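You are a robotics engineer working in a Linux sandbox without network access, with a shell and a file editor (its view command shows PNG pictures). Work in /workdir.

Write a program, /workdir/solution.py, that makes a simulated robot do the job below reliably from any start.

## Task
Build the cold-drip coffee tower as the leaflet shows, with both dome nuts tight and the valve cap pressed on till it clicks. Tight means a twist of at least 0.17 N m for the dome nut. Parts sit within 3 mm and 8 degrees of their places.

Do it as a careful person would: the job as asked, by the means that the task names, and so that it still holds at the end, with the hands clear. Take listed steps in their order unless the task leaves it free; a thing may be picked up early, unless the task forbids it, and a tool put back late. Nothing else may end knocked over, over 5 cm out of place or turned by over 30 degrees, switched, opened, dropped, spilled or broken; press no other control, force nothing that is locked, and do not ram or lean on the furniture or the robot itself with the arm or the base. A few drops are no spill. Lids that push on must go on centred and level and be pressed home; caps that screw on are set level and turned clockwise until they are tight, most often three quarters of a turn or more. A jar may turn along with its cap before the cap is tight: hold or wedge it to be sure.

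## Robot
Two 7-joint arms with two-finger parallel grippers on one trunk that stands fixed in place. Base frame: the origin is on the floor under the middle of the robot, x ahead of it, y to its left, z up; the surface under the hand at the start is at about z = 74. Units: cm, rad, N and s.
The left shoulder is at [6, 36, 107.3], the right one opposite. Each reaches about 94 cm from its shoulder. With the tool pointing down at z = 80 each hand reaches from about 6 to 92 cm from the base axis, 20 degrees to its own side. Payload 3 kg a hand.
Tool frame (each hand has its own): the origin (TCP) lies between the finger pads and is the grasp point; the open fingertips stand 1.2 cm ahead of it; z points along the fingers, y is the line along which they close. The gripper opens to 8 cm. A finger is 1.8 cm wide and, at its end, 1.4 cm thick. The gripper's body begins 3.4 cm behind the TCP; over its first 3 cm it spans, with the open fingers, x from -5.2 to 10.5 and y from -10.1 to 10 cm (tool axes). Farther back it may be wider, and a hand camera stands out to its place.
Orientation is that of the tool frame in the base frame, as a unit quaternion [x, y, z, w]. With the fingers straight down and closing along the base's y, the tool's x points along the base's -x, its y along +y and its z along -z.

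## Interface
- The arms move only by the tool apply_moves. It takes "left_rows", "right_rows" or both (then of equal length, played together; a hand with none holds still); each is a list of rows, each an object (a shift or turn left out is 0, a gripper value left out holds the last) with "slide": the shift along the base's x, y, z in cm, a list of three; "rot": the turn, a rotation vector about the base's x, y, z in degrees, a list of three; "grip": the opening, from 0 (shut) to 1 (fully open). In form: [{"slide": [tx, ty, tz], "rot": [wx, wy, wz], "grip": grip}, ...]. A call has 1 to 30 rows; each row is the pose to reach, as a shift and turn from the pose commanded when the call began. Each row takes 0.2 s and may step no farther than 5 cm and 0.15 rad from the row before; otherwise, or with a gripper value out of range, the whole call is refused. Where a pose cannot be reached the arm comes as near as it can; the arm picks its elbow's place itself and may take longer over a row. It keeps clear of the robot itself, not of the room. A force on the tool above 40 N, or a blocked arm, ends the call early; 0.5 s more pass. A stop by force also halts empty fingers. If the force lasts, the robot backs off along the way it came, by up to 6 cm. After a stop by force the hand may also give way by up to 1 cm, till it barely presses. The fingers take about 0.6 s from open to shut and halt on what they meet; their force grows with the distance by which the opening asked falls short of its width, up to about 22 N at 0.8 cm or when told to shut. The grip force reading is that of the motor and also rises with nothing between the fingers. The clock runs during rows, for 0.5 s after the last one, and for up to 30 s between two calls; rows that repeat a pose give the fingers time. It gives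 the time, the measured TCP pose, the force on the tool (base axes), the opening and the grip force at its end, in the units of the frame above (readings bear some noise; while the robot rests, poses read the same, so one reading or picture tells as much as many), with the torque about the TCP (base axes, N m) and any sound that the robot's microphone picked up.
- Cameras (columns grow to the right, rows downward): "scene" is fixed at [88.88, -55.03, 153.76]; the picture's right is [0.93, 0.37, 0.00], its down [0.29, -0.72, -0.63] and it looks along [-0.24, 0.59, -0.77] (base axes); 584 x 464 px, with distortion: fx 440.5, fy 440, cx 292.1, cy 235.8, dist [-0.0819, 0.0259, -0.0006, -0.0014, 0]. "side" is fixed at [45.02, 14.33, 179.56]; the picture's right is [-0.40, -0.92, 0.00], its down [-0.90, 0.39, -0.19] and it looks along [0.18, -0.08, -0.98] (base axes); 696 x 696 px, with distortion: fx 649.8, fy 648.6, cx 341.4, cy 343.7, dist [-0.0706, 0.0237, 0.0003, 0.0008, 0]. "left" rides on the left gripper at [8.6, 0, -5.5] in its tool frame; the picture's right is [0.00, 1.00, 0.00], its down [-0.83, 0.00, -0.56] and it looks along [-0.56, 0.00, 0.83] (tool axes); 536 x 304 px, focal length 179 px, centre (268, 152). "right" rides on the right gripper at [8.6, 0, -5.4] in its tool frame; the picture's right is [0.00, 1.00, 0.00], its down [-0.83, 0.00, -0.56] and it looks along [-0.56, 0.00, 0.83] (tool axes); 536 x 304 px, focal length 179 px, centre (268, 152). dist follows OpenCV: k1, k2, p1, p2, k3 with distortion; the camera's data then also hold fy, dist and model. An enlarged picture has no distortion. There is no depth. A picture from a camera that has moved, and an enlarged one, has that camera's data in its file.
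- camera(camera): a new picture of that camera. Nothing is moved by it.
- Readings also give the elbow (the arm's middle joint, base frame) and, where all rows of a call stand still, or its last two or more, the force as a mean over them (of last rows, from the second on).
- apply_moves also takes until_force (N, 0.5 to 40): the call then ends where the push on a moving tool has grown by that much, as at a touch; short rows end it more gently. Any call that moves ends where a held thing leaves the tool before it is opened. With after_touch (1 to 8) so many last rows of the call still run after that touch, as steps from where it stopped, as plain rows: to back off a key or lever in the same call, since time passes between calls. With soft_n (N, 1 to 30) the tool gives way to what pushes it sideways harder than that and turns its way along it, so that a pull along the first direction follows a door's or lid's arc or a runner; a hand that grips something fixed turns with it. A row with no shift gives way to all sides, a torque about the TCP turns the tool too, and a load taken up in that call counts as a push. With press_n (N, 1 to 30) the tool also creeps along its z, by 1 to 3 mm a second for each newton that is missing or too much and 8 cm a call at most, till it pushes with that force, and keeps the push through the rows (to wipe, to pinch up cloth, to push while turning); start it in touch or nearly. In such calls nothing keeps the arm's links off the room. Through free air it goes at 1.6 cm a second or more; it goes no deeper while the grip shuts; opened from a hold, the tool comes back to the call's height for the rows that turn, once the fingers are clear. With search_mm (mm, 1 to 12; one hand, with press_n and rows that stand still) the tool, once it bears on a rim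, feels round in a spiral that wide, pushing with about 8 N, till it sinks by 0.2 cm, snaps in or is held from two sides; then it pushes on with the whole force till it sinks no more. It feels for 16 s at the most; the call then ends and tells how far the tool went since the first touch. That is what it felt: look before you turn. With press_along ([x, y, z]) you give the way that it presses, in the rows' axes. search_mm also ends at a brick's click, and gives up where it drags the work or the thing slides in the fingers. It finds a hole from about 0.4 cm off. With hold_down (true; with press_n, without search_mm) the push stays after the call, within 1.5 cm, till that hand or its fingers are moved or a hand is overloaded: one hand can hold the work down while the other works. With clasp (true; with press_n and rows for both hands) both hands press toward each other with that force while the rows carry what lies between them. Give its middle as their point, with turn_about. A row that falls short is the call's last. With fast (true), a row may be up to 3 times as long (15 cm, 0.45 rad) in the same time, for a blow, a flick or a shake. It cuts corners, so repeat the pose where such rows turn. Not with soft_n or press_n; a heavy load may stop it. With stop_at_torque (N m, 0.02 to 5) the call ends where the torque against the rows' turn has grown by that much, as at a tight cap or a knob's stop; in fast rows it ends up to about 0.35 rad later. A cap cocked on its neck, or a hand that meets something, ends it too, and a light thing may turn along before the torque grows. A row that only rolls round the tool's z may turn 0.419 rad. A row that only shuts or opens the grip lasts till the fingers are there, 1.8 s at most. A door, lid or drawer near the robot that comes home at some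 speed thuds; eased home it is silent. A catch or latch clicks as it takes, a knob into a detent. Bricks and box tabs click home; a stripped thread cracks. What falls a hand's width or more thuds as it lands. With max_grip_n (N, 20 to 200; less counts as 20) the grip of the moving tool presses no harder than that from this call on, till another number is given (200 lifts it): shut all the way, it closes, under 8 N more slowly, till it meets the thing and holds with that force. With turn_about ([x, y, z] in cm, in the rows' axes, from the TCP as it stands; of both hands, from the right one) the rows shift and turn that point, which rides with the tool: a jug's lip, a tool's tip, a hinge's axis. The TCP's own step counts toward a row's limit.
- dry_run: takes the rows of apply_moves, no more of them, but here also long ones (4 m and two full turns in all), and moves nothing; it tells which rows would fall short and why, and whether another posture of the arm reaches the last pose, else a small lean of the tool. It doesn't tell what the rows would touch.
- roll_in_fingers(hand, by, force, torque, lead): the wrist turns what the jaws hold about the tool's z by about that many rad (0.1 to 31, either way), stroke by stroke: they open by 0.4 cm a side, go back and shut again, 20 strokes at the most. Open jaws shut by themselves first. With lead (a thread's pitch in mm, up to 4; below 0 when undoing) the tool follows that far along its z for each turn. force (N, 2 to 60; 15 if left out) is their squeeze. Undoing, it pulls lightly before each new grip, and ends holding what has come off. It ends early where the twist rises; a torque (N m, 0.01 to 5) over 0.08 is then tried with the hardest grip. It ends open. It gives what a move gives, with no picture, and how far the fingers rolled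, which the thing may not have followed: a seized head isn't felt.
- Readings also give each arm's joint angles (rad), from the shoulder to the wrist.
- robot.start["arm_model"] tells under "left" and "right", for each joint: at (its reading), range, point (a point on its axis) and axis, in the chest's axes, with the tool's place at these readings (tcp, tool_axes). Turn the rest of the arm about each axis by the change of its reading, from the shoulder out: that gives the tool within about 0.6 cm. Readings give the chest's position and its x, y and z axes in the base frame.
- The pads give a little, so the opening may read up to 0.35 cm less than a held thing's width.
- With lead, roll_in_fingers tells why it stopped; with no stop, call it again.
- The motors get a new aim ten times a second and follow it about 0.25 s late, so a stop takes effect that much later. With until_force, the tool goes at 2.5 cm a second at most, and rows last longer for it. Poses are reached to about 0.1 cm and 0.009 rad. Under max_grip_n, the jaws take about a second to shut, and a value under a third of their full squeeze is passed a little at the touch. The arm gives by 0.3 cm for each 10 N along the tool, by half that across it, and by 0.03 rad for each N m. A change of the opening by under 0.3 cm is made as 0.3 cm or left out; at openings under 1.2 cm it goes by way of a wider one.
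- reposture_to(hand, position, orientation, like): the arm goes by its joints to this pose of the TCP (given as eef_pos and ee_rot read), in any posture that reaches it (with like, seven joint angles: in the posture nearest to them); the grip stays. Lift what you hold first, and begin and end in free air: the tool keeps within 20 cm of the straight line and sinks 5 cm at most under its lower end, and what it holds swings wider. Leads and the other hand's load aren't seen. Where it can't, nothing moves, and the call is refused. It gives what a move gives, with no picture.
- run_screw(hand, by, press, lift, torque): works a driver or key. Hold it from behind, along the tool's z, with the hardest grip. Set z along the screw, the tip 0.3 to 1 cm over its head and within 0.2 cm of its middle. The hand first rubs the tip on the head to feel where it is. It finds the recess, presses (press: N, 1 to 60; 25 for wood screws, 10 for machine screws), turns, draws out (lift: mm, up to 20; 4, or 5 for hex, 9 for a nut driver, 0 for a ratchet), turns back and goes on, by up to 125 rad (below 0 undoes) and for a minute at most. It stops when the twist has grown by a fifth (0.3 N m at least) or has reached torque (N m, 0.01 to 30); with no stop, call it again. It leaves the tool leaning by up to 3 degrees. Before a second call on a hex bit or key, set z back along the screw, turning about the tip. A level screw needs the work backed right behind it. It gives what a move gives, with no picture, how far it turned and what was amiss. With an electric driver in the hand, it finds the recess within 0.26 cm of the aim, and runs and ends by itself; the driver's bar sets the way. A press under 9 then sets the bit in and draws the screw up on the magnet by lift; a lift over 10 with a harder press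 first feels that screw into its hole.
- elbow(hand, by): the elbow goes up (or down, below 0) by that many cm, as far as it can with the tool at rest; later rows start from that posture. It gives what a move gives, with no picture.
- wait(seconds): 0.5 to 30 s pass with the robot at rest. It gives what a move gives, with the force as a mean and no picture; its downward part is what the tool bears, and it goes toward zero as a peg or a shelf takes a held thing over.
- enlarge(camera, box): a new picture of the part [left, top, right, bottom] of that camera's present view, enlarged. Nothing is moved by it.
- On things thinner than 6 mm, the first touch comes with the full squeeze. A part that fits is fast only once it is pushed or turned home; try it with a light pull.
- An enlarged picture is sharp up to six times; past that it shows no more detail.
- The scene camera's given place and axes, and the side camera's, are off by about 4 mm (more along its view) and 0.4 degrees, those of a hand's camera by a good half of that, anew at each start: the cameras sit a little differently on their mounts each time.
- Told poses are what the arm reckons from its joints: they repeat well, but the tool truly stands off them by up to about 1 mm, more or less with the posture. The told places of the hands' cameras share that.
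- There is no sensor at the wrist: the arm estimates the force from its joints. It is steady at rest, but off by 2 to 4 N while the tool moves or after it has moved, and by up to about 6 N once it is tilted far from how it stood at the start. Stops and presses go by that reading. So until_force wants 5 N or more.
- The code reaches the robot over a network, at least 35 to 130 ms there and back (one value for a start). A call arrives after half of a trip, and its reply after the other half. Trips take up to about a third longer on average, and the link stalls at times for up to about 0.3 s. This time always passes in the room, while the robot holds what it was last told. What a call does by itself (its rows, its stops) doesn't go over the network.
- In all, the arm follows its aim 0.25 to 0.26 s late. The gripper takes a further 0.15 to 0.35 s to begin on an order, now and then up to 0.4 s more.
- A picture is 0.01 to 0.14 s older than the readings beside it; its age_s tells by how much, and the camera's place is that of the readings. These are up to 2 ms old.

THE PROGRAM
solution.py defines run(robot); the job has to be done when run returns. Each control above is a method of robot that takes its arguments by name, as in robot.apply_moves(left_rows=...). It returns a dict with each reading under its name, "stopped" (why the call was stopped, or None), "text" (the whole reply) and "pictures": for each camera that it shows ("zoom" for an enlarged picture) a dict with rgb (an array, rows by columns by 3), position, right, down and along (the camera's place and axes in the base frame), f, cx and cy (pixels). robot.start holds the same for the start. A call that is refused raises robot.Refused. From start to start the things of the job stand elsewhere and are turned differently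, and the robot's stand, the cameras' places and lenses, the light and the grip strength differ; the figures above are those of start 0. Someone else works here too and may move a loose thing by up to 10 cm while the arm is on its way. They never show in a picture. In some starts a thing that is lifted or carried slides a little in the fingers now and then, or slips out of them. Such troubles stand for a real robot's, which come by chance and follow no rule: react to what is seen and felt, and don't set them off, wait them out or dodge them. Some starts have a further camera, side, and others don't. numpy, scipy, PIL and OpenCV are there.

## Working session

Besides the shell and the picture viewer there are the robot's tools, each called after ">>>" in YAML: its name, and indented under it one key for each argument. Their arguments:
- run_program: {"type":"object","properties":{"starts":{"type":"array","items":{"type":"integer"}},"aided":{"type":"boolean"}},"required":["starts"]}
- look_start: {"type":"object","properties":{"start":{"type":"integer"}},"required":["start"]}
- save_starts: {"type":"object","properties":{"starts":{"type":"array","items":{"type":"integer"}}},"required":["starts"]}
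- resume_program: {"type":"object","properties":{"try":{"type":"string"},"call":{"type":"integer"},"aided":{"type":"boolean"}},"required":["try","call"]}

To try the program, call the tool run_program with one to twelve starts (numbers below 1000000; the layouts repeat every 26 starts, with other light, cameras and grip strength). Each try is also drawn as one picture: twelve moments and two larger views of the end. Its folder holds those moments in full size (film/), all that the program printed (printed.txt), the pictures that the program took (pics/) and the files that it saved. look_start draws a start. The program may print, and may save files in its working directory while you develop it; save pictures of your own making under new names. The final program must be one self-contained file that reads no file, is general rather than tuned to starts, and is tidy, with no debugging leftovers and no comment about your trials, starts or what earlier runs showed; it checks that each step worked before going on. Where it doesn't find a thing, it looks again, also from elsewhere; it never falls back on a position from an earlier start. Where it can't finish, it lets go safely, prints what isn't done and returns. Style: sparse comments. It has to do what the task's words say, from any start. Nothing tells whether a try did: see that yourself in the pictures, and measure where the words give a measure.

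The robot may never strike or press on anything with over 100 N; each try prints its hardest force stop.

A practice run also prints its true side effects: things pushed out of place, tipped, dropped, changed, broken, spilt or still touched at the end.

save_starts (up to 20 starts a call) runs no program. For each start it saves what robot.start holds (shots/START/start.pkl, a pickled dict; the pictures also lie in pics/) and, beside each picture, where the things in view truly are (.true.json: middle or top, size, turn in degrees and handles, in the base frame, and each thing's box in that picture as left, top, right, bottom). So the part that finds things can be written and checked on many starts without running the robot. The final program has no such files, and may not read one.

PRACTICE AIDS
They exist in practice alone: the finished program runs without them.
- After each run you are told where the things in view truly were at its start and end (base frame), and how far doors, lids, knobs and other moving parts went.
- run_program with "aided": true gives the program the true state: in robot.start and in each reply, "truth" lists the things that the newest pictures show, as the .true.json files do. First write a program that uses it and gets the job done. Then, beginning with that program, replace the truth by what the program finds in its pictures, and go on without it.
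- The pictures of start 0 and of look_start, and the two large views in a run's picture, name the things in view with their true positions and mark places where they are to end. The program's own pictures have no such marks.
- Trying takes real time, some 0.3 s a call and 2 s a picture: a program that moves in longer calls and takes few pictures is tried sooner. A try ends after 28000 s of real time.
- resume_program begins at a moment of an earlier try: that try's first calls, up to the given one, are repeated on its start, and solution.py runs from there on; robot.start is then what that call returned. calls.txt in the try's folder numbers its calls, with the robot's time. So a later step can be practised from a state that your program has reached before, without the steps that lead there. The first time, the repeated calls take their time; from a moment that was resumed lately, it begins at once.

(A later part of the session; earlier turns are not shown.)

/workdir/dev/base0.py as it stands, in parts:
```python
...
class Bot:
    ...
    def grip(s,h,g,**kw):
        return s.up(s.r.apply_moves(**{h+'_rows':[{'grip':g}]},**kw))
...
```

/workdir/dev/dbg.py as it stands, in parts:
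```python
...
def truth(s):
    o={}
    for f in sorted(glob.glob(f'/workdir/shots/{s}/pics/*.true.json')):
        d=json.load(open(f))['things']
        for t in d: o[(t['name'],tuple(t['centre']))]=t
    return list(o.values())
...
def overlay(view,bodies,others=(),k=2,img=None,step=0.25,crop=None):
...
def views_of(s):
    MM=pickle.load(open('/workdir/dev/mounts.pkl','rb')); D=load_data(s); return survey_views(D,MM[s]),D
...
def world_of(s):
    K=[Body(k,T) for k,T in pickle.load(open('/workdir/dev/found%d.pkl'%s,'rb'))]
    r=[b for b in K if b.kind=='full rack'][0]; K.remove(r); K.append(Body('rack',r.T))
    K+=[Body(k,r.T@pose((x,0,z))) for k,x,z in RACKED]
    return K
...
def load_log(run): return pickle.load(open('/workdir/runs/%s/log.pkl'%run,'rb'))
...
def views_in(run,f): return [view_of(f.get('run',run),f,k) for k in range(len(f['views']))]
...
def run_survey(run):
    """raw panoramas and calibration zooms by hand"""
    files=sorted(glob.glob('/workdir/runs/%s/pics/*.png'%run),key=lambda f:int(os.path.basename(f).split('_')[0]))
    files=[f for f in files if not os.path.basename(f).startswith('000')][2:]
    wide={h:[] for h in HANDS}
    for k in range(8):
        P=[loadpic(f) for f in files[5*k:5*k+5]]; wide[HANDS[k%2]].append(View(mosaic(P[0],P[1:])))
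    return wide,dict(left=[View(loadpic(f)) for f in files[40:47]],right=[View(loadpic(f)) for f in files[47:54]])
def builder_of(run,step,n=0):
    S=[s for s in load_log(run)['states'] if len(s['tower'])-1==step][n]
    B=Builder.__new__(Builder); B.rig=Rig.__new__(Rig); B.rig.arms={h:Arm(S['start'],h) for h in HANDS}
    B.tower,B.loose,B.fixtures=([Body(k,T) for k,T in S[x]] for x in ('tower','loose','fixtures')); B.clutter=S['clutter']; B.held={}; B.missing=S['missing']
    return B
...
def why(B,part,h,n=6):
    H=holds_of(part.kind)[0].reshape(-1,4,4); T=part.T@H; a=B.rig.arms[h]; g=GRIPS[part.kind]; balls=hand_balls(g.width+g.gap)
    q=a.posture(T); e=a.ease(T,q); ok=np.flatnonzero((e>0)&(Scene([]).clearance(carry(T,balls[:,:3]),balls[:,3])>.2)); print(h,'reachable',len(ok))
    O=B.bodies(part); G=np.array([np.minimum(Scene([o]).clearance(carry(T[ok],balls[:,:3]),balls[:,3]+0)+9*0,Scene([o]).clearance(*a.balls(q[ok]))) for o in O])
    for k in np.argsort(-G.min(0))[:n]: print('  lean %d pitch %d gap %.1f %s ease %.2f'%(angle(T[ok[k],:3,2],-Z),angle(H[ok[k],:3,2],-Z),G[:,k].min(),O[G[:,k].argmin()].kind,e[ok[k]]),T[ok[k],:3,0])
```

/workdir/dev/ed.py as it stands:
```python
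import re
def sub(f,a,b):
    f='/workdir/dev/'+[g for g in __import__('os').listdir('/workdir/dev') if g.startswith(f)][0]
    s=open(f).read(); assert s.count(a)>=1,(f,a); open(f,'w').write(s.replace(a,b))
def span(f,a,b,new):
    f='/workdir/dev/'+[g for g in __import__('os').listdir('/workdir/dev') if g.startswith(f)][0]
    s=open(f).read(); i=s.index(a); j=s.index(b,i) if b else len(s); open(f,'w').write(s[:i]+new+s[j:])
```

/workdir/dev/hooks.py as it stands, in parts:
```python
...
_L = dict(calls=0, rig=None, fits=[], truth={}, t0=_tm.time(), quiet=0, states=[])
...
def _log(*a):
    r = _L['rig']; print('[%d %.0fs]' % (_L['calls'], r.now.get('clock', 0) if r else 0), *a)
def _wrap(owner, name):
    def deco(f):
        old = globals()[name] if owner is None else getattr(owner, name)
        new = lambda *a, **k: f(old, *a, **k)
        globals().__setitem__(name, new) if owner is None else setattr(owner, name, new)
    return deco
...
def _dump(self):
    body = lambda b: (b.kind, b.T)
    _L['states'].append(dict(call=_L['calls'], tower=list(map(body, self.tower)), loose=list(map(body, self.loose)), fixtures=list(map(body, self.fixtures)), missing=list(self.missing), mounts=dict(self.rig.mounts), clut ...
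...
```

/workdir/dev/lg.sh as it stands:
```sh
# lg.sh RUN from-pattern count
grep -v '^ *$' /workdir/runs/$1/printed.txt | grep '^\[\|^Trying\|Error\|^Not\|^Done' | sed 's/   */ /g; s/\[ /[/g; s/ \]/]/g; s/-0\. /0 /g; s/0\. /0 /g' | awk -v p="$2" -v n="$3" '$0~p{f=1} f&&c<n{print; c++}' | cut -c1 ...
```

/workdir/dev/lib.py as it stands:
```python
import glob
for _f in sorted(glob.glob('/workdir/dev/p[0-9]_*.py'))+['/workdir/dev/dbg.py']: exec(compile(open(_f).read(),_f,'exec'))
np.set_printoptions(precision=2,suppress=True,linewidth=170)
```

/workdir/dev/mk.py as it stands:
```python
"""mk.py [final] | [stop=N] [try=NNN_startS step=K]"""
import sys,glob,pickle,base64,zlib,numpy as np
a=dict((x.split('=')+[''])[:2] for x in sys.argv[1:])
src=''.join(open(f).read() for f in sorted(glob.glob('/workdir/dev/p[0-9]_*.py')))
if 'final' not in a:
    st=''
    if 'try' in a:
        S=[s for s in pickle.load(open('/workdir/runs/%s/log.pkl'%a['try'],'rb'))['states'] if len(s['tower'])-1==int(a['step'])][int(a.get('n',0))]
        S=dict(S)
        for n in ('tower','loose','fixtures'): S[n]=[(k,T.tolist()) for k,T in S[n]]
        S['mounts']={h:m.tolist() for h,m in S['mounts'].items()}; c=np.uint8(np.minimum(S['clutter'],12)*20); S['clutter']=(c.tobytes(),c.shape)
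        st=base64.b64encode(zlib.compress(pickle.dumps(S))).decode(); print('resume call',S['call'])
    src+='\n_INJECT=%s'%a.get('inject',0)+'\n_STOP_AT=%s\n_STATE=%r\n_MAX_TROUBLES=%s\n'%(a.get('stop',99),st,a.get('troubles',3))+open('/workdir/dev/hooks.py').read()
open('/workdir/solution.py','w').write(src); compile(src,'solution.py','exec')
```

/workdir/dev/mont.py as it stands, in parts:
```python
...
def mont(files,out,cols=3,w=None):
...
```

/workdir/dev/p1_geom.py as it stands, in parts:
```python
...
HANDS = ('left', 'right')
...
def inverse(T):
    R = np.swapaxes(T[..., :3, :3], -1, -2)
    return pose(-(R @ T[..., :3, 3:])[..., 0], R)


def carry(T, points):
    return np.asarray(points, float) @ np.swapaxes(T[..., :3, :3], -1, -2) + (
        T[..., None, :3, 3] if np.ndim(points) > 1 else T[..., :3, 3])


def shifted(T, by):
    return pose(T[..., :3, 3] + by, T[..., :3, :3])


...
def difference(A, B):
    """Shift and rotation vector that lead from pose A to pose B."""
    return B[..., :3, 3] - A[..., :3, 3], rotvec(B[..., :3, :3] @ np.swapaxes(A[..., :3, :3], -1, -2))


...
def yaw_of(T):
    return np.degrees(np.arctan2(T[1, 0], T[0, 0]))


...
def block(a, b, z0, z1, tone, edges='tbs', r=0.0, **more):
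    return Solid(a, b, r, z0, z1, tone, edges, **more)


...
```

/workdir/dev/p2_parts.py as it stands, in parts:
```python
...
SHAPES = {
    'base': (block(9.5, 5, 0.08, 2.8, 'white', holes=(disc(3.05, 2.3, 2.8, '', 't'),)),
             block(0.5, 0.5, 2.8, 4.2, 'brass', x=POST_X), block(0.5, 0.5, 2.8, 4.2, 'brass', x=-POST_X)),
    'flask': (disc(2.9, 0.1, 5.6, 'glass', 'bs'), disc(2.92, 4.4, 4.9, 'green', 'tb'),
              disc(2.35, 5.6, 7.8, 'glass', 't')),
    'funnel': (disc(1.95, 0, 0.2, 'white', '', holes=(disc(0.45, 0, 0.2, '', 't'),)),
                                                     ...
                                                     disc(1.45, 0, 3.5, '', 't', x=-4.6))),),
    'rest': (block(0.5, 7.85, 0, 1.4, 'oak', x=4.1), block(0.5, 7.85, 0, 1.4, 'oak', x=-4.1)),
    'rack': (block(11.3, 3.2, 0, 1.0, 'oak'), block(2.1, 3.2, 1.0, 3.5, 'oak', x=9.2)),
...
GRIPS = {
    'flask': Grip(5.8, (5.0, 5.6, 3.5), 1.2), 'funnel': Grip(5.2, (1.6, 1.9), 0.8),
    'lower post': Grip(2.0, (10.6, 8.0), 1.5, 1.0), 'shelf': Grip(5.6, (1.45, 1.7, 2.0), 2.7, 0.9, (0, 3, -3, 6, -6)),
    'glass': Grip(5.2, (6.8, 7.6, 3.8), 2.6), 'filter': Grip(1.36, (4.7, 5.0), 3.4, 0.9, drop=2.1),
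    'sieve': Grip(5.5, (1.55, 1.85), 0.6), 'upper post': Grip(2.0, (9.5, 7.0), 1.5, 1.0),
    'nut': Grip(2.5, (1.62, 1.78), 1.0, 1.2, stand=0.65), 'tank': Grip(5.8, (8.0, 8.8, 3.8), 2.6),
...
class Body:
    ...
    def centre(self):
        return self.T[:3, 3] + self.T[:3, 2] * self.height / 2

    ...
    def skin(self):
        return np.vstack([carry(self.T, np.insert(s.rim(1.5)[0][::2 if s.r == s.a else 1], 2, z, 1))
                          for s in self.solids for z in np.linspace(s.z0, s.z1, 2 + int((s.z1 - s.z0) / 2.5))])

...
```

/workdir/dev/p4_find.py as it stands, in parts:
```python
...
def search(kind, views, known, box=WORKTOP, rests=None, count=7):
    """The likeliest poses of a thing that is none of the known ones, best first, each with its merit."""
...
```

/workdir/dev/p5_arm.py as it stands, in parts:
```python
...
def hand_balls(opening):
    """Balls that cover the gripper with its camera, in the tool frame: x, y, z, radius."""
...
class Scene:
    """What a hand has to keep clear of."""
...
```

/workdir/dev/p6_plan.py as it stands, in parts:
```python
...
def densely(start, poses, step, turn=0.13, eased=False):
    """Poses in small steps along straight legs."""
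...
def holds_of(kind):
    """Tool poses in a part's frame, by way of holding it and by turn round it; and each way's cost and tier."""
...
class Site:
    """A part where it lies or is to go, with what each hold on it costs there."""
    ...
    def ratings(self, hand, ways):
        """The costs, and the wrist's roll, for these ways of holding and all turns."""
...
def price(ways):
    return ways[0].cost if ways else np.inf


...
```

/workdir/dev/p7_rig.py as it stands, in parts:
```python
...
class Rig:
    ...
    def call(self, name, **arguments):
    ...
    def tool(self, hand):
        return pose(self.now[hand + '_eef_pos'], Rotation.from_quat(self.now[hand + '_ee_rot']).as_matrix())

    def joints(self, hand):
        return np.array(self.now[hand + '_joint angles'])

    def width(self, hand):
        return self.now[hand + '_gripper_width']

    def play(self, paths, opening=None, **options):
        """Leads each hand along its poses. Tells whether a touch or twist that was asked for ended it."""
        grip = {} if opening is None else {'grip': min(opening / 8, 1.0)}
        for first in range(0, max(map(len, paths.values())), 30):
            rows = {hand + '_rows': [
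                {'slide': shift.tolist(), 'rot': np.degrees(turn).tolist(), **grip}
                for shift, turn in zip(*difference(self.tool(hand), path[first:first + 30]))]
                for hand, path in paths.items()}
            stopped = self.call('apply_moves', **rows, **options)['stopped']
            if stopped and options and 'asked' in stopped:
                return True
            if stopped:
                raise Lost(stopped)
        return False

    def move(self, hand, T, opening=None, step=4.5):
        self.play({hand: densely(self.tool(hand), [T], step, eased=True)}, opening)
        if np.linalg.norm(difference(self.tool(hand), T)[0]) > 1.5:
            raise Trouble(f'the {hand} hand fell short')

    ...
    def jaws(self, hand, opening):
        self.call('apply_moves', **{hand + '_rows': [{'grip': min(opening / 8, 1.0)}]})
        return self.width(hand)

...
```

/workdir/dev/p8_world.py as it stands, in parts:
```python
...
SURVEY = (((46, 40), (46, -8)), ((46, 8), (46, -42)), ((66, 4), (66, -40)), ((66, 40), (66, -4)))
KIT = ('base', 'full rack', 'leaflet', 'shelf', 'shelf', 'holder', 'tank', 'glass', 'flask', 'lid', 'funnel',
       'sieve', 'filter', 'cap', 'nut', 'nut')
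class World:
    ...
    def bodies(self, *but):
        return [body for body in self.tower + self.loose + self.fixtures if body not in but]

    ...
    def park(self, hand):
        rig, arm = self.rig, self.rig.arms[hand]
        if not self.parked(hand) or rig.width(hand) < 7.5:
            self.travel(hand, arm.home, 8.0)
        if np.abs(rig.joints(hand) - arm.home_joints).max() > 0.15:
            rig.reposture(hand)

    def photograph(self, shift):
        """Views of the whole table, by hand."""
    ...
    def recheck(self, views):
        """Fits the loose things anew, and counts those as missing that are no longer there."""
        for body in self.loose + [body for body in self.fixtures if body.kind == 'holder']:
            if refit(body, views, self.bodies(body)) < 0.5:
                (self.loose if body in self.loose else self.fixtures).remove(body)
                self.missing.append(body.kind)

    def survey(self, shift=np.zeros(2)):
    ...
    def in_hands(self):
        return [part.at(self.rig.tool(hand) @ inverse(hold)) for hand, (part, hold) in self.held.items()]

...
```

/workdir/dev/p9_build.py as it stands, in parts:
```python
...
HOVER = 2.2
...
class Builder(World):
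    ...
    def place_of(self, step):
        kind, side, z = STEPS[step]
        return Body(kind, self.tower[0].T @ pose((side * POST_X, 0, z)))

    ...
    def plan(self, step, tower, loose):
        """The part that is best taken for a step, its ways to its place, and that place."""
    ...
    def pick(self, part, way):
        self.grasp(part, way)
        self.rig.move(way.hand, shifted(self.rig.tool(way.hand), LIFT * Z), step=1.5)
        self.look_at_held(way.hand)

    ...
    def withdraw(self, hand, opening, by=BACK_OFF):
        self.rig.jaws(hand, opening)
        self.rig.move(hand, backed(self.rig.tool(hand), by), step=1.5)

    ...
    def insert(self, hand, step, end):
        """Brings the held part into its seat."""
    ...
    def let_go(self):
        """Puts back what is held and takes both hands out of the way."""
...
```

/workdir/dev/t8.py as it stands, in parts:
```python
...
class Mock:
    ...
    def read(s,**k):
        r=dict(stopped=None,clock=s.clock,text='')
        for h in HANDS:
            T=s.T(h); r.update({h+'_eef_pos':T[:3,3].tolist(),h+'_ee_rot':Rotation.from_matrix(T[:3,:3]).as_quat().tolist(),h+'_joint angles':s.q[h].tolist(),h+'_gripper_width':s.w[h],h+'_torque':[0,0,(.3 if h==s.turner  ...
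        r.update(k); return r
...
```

View /workdir/v/a.png

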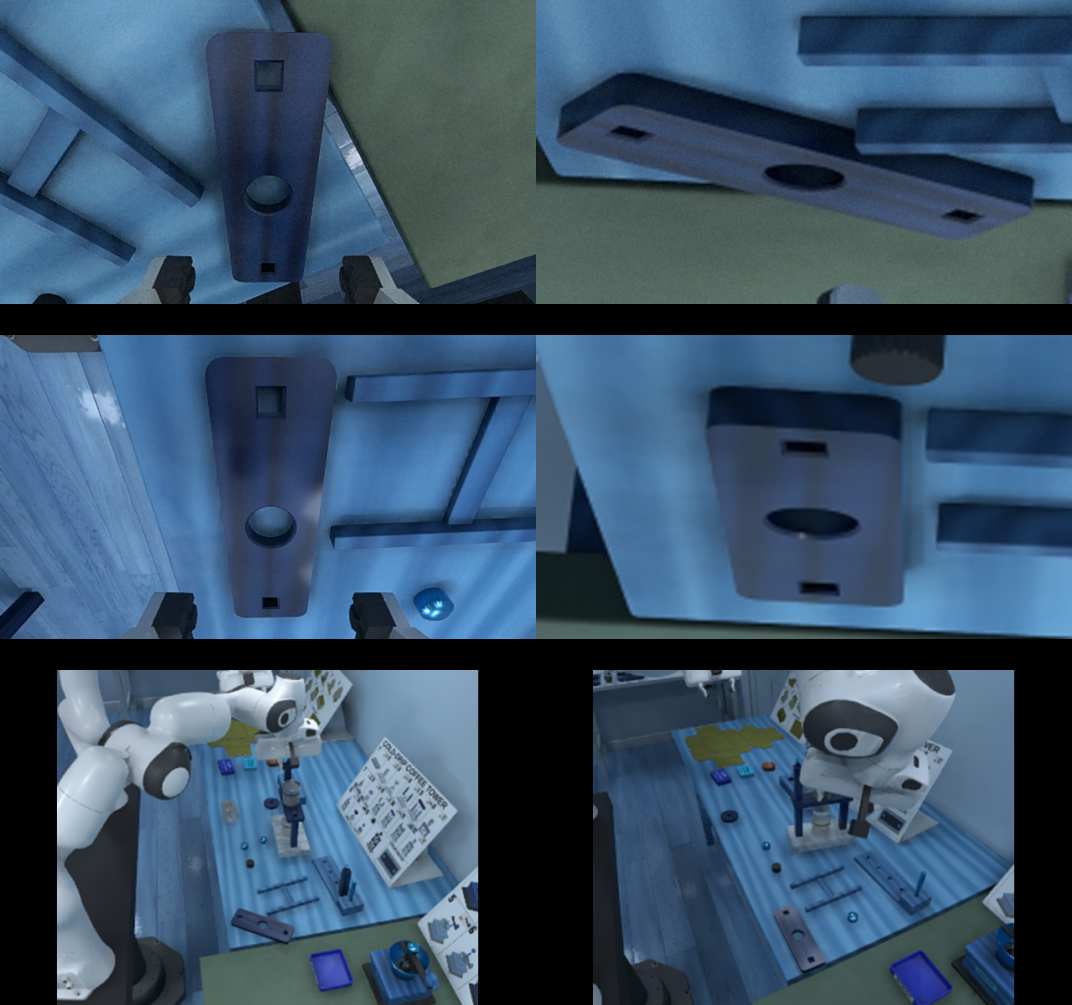

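```bash
cd /workdir && grep -l "left the tool" runs/*/printed.txt; sh dev/lg.sh 022_start29 'STEP 0 ' 800 200 | grep -v 'stops so far' | grep -v recheck | grep -B4 -A4 'left the tool;' | cut -c1-200 | head -40; grep -h "search" runs/022_start45/printed.txt | tail -8 | cut -c1-200;  grep -h "search upper" runs/022_start29/printed.txt | tail -3 | cut -c1-200; grep -n "22[5-9] \|23[0-2] \|42[0-5] " runs/022_start29/calls.txt | head -20
```

```text
runs/022_start29/printed.txt
runs/022_start34/printed.txt
[215 299s] pick shelf [61.26 -29.61 76.] tilt 0 right cost 2.9 lean 0/0 hold [0 0 2.] to [56.65 -2.95 87.72]
[219 303s] refit shelf v2 merit 1.18 share 0.69 moved [0.11 -0.06 -0.04] ERR [-0.12 -0.07 -0.04] tilt 0.1/0 yaw 0.3
[223 308s] feel 10 met False left [-0.06 -0.03 -0.01] F [0.7, 0.7, 2.3]
[230 314s] held shelf shares [([53], 53, 8)] slid(tool) [-0.01 0 0.06] swung [0 0.12 -0.] w 5.50 v2 ERR [-0.03 0.01 -0.06] tilt 0.2/0 yaw 0.3
[231 317s] apply_moves ['heard: thud', 'stopped in row 7 (right hand): the held thing left the tool; the commanded pose is now the measured one']
[231 317s] TROUBLE ('stopped in row 7 (right hand): the held thing left the tool; the commanded pose is now the measured one',) run>build>do_step>set_on>insert>travel>move>play
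Trying again: stopped in row 7 (right hand): the held thing left the tool; the commanded pose is now the measured one
[284 353s] search shelf [(0.88, [59.4, -29.4, 76.0], 0), (0.88, [59.4, -29.4, 76.0], 0)]
[284 353s] awkward []
[284 353s] STEP 4 shelf real 351
[286 363s] track_base base v1 share 0.76 moved [0.01 0.02 0.] turn [0 0 -0.05] ERR [-0.14 -0.01 -0.08] tilt 0.0/0 yaw -0.4
--
[410 509s] pick upper post [74.15 -33.79 81.1] tilt 0 right cost 0.4 lean 0/0 hold [0 0 9.5] to [56.85 3.79 88.92]
[413 512s] refit upper post v2 merit 0.83 share 0.66 moved [0.11 -0.12 -0.] ERR [-0.14 -0.11 -0.] tilt 0.0/0 yaw -1.0
[416 516s] feel 10 met False left [0.02 -0.07 -0.04] F [0.0, -0.2, 2.1]
[423 522s] held upper post shares [([50], 50, 8)] slid(tool) [-0.03 0 0.04] swung [0 -1.84 -0.] w 1.94 v2 ERR [-0.08 0 0.] tilt 1.8/1 yaw -1.1
[424 524s] apply_moves ['stopped in row 6 (right hand): the held thing left the tool; the commanded pose is now the measured one']
[424 524s] TROUBLE ('stopped in row 6 (right hand): the held thing left the tool; the commanded pose is now the measured one',) run>build>do_step>set_on>insert>travel>move>play
Trying again: stopped in row 6 (right hand): the held thing left the tool; the commanded pose is now the measured one
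[477 559s] search upper post [(0.3, [36.3, -46.6, 80.0], 0), (0.27, [37.1, -25.8, 80.0], 0)]
[477 559s] awkward []
[477 559s] STEP 8 upper post real 468
[477 559s] pick upper post [73.95 -38.35 81.1] tilt 0 right cost 0.9 lean 10/10 hold [0 0 9.5] to [56.85 3.79 88.92]
[82 101s]     search sieve [(1.24, [53.0, 3.6, 74.7], 0), (0.56, [51.6, -16.2, 74.7], 0)]
[82 101s]     search filter [(1.28, [52.1, -16.2, 76.2], 0)]
[82 101s]     search cap [(1.17, [88.4, -11.2, 74.9], 0), (0.67, [96.3, 1.1, 74.9], 0)]
[82 101s]     search nut [(1.39, [52.0, -22.9, 74.9], 0), (1.32, [51.2, -35.3, 74.9], 0)]
[82 101s]     search nut [(1.32, [51.2, -35.3, 74.9], 0), (0.56, [68.9, 41.2, 74.9], 0)]
[935 1331s]     search cap [(0.51, [96.2, 1.1, 74.9], 0), (0.47, [91.7, -55.6, 74.9], 0)]
[985 1358s]     search cap [(0.47, [96.2, 1.1, 74.9], 0), (0.45, [91.7, -55.6, 74.9], 0)]
[1035 1386s]     search cap [(0.55, [96.2, 0.9, 74.9], 0), (0.46, [91.9, -55.6, 74.9], 0)]
[477 559s]     search upper post [(0.3, [36.3, -46.6, 80.0], 0), (0.27, [37.1, -25.8, 80.0], 0)]
[558 628s]     search upper post [(0.4, [36.1, -25.9, 80.0], 0), (0.34, [36.3, -46.5, 80.0], 0)]
[608 662s]     search upper post [(0.37, [36.5, -46.6, 80.0], 0), (0.37, [36.0, -26.7, 80.0], 0)]
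225:225 310.1 s apply_moves
226:226 310.9 s apply_moves
227:227 312.7 s apply_moves
228:228 314.3 s apply_moves
229:229 314.4 s enlarge
230:230 314.5 s enlarge
231:231 317.1 s apply_moves
232:232 318.3 s apply_moves
420:420 520.0 s apply_moves
421:421 521.6 s apply_moves
422:422 521.7 s enlarge
423:423 521.9 s enlarge
424:424 524.0 s apply_moves
425:425 525.0 s apply_moves
```

```bash
cd /workdir && grep -h " held " runs/02[0-2]_*/printed.txt | python3 -c "
import sys,re,numpy as np
for l in sys.stdin:
    m=re.search(r'slid\(tool\) \[(.*?)\] swung \[(.*?)\]',l)
    if m:
        a=np.array(m.group(1).split(),float); b=np.array(m.group(2).split(),float)
        if np.linalg.norm(a)>.35 or np.linalg.norm(b)>4: print(re.sub(' +',' ',l)[:170].strip())
" | head -50
```

```text
[239 323s] held shelf shares [40, 25, 25, 67, 24, 19, 28, 21, 22] slid(tool) [-0.03 -0.02 0.59] swung [-0.28 0.33 -0.04] w 5.50 v2 ERR [0.05 0.05 0.16] tilt 0.1/0 yaw -0.
[336 437s] held sieve shares [29, 34, 25, 39, 29, 43, 24, 22, 30] slid(tool) [0.08 0.02 0.48] swung [-0.2 -1.08 -0.01] w 5.35 v2 ERR [-0.09 0.03 0.14] tilt 1.2/0
[784 1207s] held lid shares [18, 20, 21, 23, 18, 17, 30, 22, 28] slid(tool) [-0.02 0.01 1.11] swung [-0.05 -3.32 -0.01] w 5.40 v2 ERR [ 0.14 0.37 -1.43] tilt 3.2/75
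[246 298s] held lower post shares [70, 64, 65, 77, 63, 68, 77, 68, 64] slid(tool) [ 0.01 -0.04 0.83] swung [ 0.06 0.57 -0.78] w 1.92 v2 ERR [ 0.07 -0.01 -0.17] tilt 0.6/1
[436 507s] held upper post shares [76, 54, 68, 77, 68, 67, 57, 52, 50] slid(tool) [-0.02 0.03 0.37] swung [ 0.17 0.93 -0.56] w 1.92 v2 ERR [ 0.11 -0.02 -0.08] tilt 0.9/1
[406 482s] held upper post shares [([27], 27, 8), ([27], 36, 134)] slid(tool) [-0.59 -0. 0.12] swung [-0. 5.94 -0. ] w 1.94 v2 ERR [0.02 0.1 0.03] tilt 6.0/1 yaw -0.1
[397 495s] held sieve shares [([35], 60, 8)] slid(tool) [-0.02 -0. 0.85] swung [ 0. 0.17 -0. ] w 5.28 v2 ERR [0. 0.02 0.03] tilt 0.2/0
[372 486s] held upper post shares [([24], 37, 8)] slid(tool) [0.01 0. 1.14] swung [-0. 7.41 0. ] w 1.90 v2 ERR [-0.09 0.66 -0.15] tilt 7.3/1 yaw -0.4
[377 493s] held upper post shares [([29], 50, 8)] slid(tool) [-0.03 -0. -0.08] swung [-0. -7.14 -0. ] w 1.90 v2 ERR [ 0.04 -0.02 -0.05] tilt 7.5/8 yaw -0.0
```

```bash
cd /workdir
cat > dev/tmp.py <<'E'
exec(open('/workdir/dev/lib.py').read())
ims=[]
for s in range(int(sys.argv[1]),20,2):
    V,D=views_of(s); K=world_of(s)
    F=search('rest',V,K)
    T=[t for t in truth(s) if 'rest' in t['name']]
    print(s,[(round(float(m),2),b.centre.round(1)[:2].tolist(),round(yaw_of(b.T))) for m,b in F[:3]],[(t['name'],t['centre'],t['yaw'],t['size']) for t in T[:1]],flush=True)
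E
python3 dev/tmp.py 0 > v/o0 & python3 dev/tmp.py 1 > v/o1; wait; cat v/o0 v/o1 | cut -c1-220
```

```text
0 [(0.25, [57.3, -28.6], 173), (0.25, [57.8, -24.8], 173), (0.23, [58.2, -21.3], 173)] []
2 [(0.09, [67.4, -26.3], 55)] []
4 [(0.32, [39.8, 47.8], 0), (0.16, [100.7, -34.2], 0), (0.15, [53.7, -20.5], 175)] []
6 [(0.2, [57.1, -31.8], 176), (0.2, [99.3, 28.6], 177), (0.16, [57.4, -30.2], 174)] []
8 [(0.65, [66.5, -28.9], 92), (0.52, [65.0, -28.9], 92), (0.47, [63.4, -29.0], 92)] []
10 [(0.65, [60.7, -30.7], 90), (0.47, [57.3, -30.7], 90), (0.41, [53.7, -30.7], 90)] []
12 [(0.61, [62.0, -23.1], 99), (0.55, [60.3, -23.4], 99), (0.5, [56.8, -24.0], 99)] []
14 [(0.75, [61.6, -32.6], 90), (0.49, [56.5, -32.6], 90), (0.43, [54.3, -32.6], 90)] []
16 [(0.55, [55.3, -21.2], 91), (0.45, [52.4, -21.2], 90), (0.42, [57.4, -29.3], 90)] []
18 [(0.75, [66.0, -30.4], 81), (0.47, [72.9, -31.5], 81), (0.39, [75.6, -31.8], 83)] []
1 [(0.71, [66.5, -27.6], 90), (0.55, [69.2, -27.6], 91), (0.49, [63.4, -27.6], 91)] []
3 [(0.28, [41.2, -40.3], 0), (0.25, [41.2, -42.8], 0), (0.16, [73.2, -0.8], 174)] []
5 [(0.2, [94.0, 23.1], 178), (0.18, [94.4, 31.0], 176), (0.18, [94.3, 28.9], 177)] []
7 [(0.66, [61.7, -26.1], 103), (0.52, [64.3, -25.5], 103), (0.47, [58.7, -26.8], 104)] []
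9 [(0.19, [51.4, -28.9], 0), (0.19, [51.4, -27.0], 1), (0.19, [51.3, -24.7], 1)] []
11 [(0.5, [59.8, -14.9], 100), (0.44, [61.7, -14.6], 99), (0.39, [63.9, -14.2], 100)] []
13 [(0.24, [57.9, -36.0], 174), (0.23, [58.4, -33.6], 167), (0.22, [100.4, 29.9], -2)] []
15 [(0.32, [67.5, -34.5], 3), (0.2, [79.3, -27.3], 99), (0.19, [78.8, -33.5], 89)] []
17 [(0.26, [86.2, -21.7], 100), (0.21, [74.8, -14.1], 97), (0.2, [75.7, -19.8], 107)] []
19 [(0.28, [70.8, -23.1], 30), (0.25, [64.3, -27.1], 31), (0.25, [65.7, -29.5], 31)] []
```

```bash
cd /workdir && cat > dev/tmp.py <<'E'
exec(open('/workdir/dev/lib.py').read())
SHAPES['rest']=(block(0.5, 7.85, 0, 1.4, 'oak', x=4.1), block(0.5, 7.85, 0, 1.4, 'oak', x=-4.1),block(3.6,.8,0,.6,'oak'))
ims=[]
for run,no,xy,yaw in (('022_start38',459,(62,-23.1),99),('022_start34',512,(66.5,-28.9),92)):
    L=load_log(run); f=[f for f in L['fits'] if f['no']==no][0]; V=views_in(run,f)
    W,_=run_survey(run); S=L['states'][0]; P=[]
    for h in HANDS:
        for v in W[h]: v.T=v.told@S['mounts'][h]; P.append(v)
    K=[Body(k,T) for x in ('tower','loose','fixtures') for k,T in S[x]]
    F=search('rest',P,K); print([(round(float(m),2),b.centre.round(1)[:2].tolist(),round(yaw_of(b.T))) for m,b in F[:3]])
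    b=F[0][1]
    ims+=[overlay(v,[b],[],k=1) for v in V]
mont(ims,'/workdir/v/a.png',2)
E
python3 dev/tmp.py; cat dev/mont.py
```

```text
[(0.64, [61.8, -23.2], 99), (0.23, [58.1, -27.7], 5), (0.22, [80.8, -51.9], 10)]
[(0.7, [66.8, -28.8], 92), (0.21, [64.1, -32.6], 2), (0.16, [62.0, -24.4], 10)]
import sys,glob,cv2,numpy as np,os
def mont(files,out,cols=3,w=None):
    ims=[]
    for f in files:
        im=cv2.imread(f) if isinstance(f,str) else f
        if w: im=cv2.resize(im,(w,int(im.shape[0]*w/im.shape[1])),interpolation=cv2.INTER_AREA)
        if isinstance(f,str): cv2.putText(im,os.path.basename(f)[:-4][:40],(3,14),0,0.5,(0,255,255),1)
        ims.append(im)
    H=max(i.shape[0] for i in ims); W=max(i.shape[1] for i in ims)
    rows=(len(ims)+cols-1)//cols
    o=np.zeros((rows*H,cols*W,3),np.uint8)
    for k,i in enumerate(ims): o[k//cols*H:k//cols*H+i.shape[0],k%cols*W:k%cols*W+i.shape[1]]=i
    cv2.imwrite(out,o)
if __name__=='__main__':
    out=sys.argv[1]; cols=int(sys.argv[2]); w=int(sys.argv[3])
    mont(sys.argv[4:],out,cols,w or None)
```

View /workdir/v/a.png

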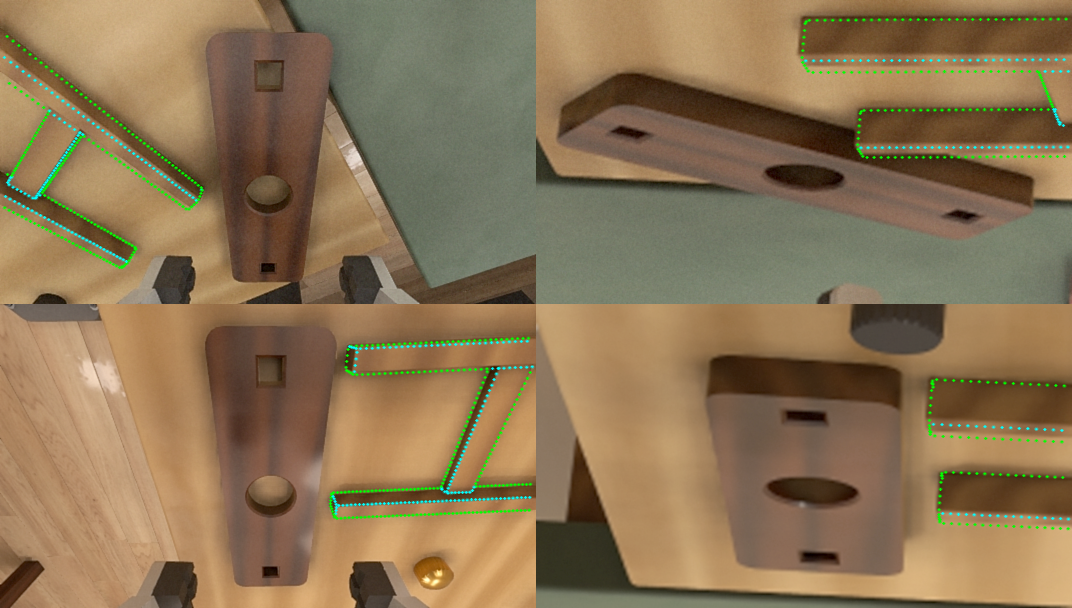

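```bash
cd /workdir && python3 - <<'E'
exec(open('/workdir/dev/ed.py').read())
sub('p2',"""block(0.5, 7.85, 0, 1.4, 'oak', x=-4.1)),""","""block(0.5, 7.85, 0, 1.4, 'oak', x=-4.1),
             block(3.6, 0.8, 0, 0.6, 'oak')),""")
sub('p8',"'shelf', 'shelf', 'holder',","'shelf', 'shelf', 'rest', 'holder',")
E
sh dev/lg.sh 022_start42 'STEP 4 ' 400 200 | grep -i 'shelf\|TROUBLE' | head -24
cat > dev/tmp.py <<'E'
exec(open('/workdir/dev/lib.py').read())
B=builder_of('022_start42',10,-1)
p=[b for b in B.loose if b.kind=='shelf']; print([(b.centre,b.T[:3,2],yaw_of(b.T)) for b in p], [b.kind for b in B.loose])
p=p[0]
part,ways,goal=B.plan(10,B.tower,B.loose); print(len(ways))
sc=Scene(B.bodies(p),clutter=B.clutter); src=Site(B.rig.arms,p,sc)
W=np.arange(len(holds_of('shelf')[0]))
for h in HANDS: print(h,np.isfinite(src.ratings(h,W)[0]).any(1).sum(),np.isfinite(goal.ratings(h,W)[0]).any(1).sum())
for h in HANDS: why(B,p,h,4)
print(B.tower[0].centre,yaw_of(B.tower[0].T))
E
python3 dev/tmp.py
```

```text
[244 329s] STEP 4 shelf real 306
[248 334s] pick shelf [63.73 -20.93 75.93] tilt 0 right cost 3.2 lean 0/0 hold [0 0 2.] to [64.63 15.25 87.72]
[251 338s] refit shelf v2 merit 1.13 share 0.60 moved [0.08 -0.1 0.01] ERR [0.11 -0.03 -0.06] tilt 1.0/0 yaw -0.5
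[261 348s] held shelf shares [([44], 44, 8)] slid(tool) [-0.02 0 0.] swung [0 0.06 -0.] w 5.51 v2 ERR [0.01 -0.03 -0.08] tilt 1.4/0 yaw -0.6
[266 354s] held shelf shares [([52], 52, 8)] slid(tool) [0.01 0 -0.04] swung [0 -0.11 0.] w 5.51 v2 ERR [-0.06 -0.02 -0.09] tilt 0.3/1 yaw -0.2
[269 355s] held shelf shares [([50], 50, 8)] slid(tool) [-0.02 0 -0.03] swung [0 -0.13 0.] w 5.51 v2 ERR [-0.01 -0.09 -0.08] tilt 0.2/1 yaw -0.2
[277 364s] verify shelf v2 share 0.77 moved [0.04 0.03 0.03] turn [0.01 -0.16 0.06] ERR [0.09 -0.08 -0.05] tilt 0.2/0 yaw -0.2
[297 391s] track shelf v2 share 0.77 moved [0.02 0.1 0.] turn [0 -0.14 -0.11] ERR [0.06 -0.02 -0.08] tilt 0.3/0 yaw -0.2
[300 393s] track shelf v2 share 0.77 moved [0.03 -0.03 0.] turn [0.03 -0.04 0.03] ERR [0.1 -0.05 -0.08] tilt 0.3/0 yaw -0.2
[402 523s] track shelf v2 share 0.77 moved [-0.04 -0.12 0.] turn [-0.17 -0.02 -0.04] ERR [0.09 -0.1 -0.08] tilt 0.4/0 yaw -0.2
[405 525s] track shelf v2 share 0.79 moved [-0.01 0.02 -0.] turn [0.05 -0.07 -0.] ERR [0.08 -0.09 -0.08] tilt 0.4/0 yaw -0.2
[433 558s] track shelf v2 share 0.74 moved [0.03 0 0.] turn [0.15 -0.11 0.08] ERR [0.09 -0.04 -0.08] tilt 0.6/0 yaw -0.2
[436 559s] track shelf v2 share 0.73 moved [0.01 -0.04 -0.] turn [0.11 -0.09 0.03] ERR [0.1 -0.07 -0.08] tilt 0.7/0 yaw -0.1
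[446 574s] STEP 10 shelf real 451
[446 574s] TROUBLE ('no way is found to bring the shelf to its place',) _run_module_as_main>_run_code><module>>run>build>do_step
Trying again: no way is found to bring the shelf to its place
[496 603s] recheck shelf merit 1.08 moved [0 0.03 0.]
[496 603s] awkward [('shelf', inf)]
[496 603s] STEP 10 shelf real 475
[496 603s] TROUBLE ('no way is found to bring the shelf to its place',) _run_module_as_main>_run_code><module>>run>build>do_step
Trying again: no way is found to bring the shelf to its place
[546 636s] recheck shelf merit 1.08 moved [-0.01 -0.02 -0.03]
[546 636s] awkward [('shelf', inf)]
[546 636s] STEP 10 shelf real 501
[(array([ 51.3 , -16.54,  75.61]), array([-0.25,  0.32,  0.92]), np.float64(-142.4793906059727))] ['needle', 'shelf', 'tank', 'lid', 'cap', 'nut', 'nut']
0
left 0 245
right 0 178
left reachable 0
right reachable 0
[64.63 15.27 76.02] 89.76782639218592
```

```bash
cd /workdir && python3 - <<'E'
exec(open('/workdir/dev/ed.py').read())
sub('p7',"""    def play(self""","""    def gripping(self, hand):
        return self.now[hand + '_finger_force'] > 5

    def play(self""")
sub('p9',"""        self.rig.jaws(hand, opening)
        self.rig.move(hand, backed""","""        if self.rig.gripping(hand):
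            self.rig.jaws(hand, opening)
        self.rig.move(hand, backed""")
E
cat > dev/x_drop.py <<'E'

_GROUPS = ((0, 2, 4, 6, 11, 15), (1, 8, 5, 14, 16, 10), (3, 7, 9, 12, 13))
def _drops(self):
    self.survey(); _dump(self); rig = self.rig; out = []
    dice = np.random.default_rng(int(self.tower[0].T[0, 3] * 1000))
    for group in _GROUPS:
        events = []
        for step in group:
            try:
                tower = self.tower + [self.place_of(k) for k in range(step)]
                part, ways, goal = self.plan(step, tower, self.loose)
                if not ways or price(ways) > 12: _log('skip', part.kind); continue
                way = ways[0]; hand = way.hand; grip = GRIPS[part.kind]; origin = part.centre
                self.pick(part, way)
                balls = np.vstack([hand_balls(rig.width(hand)), np.insert(part.at(inverse(self.held[hand][1])).skin(), 3, 0, 1)])
                scene = self.scene(hand); scene.bodies = scene.bodies + tower[1:]
                route = rig.arms[hand].route(rig.joints(hand), rig.tool(hand), shifted(way.end, (grip.depth + HOVER) * Z) @ self.held[hand][1], scene, balls)
                n = int(dice.integers(6, 10)); path = densely(rig.tool(hand), route, 4.5, eased=True)[:n]
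                rows = [{'slide': s.tolist(), 'rot': np.degrees(t).tolist(), **({'grip': min((grip.width + 1) / 8, 1)} if k >= len(path) - 3 else {})} for k, (s, t) in enumerate(zip(*difference(rig.tool(hand), path)))]
                rig.call('apply_moves', **{hand + '_rows': rows})
                at = self.in_hands()[0]; self.held.pop(hand)
                _log('DROP', part.kind, origin, at.centre); events.append((part.kind, origin, at.T))
                rig.move(hand, shifted(rig.tool(hand), 4 * Z)); self.park(hand)
            except Trouble as t:
                for h in list(self.held): self.held.pop(h)
                try: self.let_go()
                except Trouble: pass
        first = _L['calls']; views = self.photograph(np.zeros(2))
        truth = {}
        for v in views['left'] + views['right']:
            for t in v.truth or []: truth[t['name'], tuple(np.round(t['centre'], 0))] = t
        out.append(dict(events=events, first=first, truth=list(truth.values()), known=[(b.kind, b.T) for b in self.bodies()], screens=[[b.args for b in v.screens] for v in views['left'] + views['right']]))
        _pk.dump(out, open('drops.pkl', 'wb'))
        self.recheck(views['left'] + views['right'])
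Builder.build = _drops
@_wrap(Rig, 'panorama')
def _(old, self, hand):
    v = old(self, hand); v.truth = self.now.get('truth'); return v
E
python3 - <<'E'
s=open('/workdir/dev/mk.py').read()
s=s.replace("open('/workdir/dev/hooks.py').read()\n","open('/workdir/dev/hooks.py').read()\n    if 'x' in a: src+=open('/workdir/dev/x_%s.py'%a['x']).read()\n")
open('/workdir/dev/mk.py','w').write(s)
E
python3 dev/mk.py x=drop troubles=99 && tail -5 dev/mk.py | cut -c1-150
```

```text
        S['mounts']={h:m.tolist() for h,m in S['mounts'].items()}; c=np.uint8(np.minimum(S['clutter'],12)*20); S['clutter']=(c.tobytes(),c.shape)
        st=base64.b64encode(zlib.compress(pickle.dumps(S))).decode(); print('resume call',S['call'])
    src+='\n_INJECT=%s'%a.get('inject',0)+'\n_STOP_AT=%s\n_STATE=%r\n_MAX_TROUBLES=%s\n'%(a.get('stop',99),st,a.get('troubles',3))+open('/workdir/dev/
    if 'x' in a: src+=open('/workdir/dev/x_%s.py'%a['x']).read()
open('/workdir/solution.py','w').write(src); compile(src,'solution.py','exec')
```

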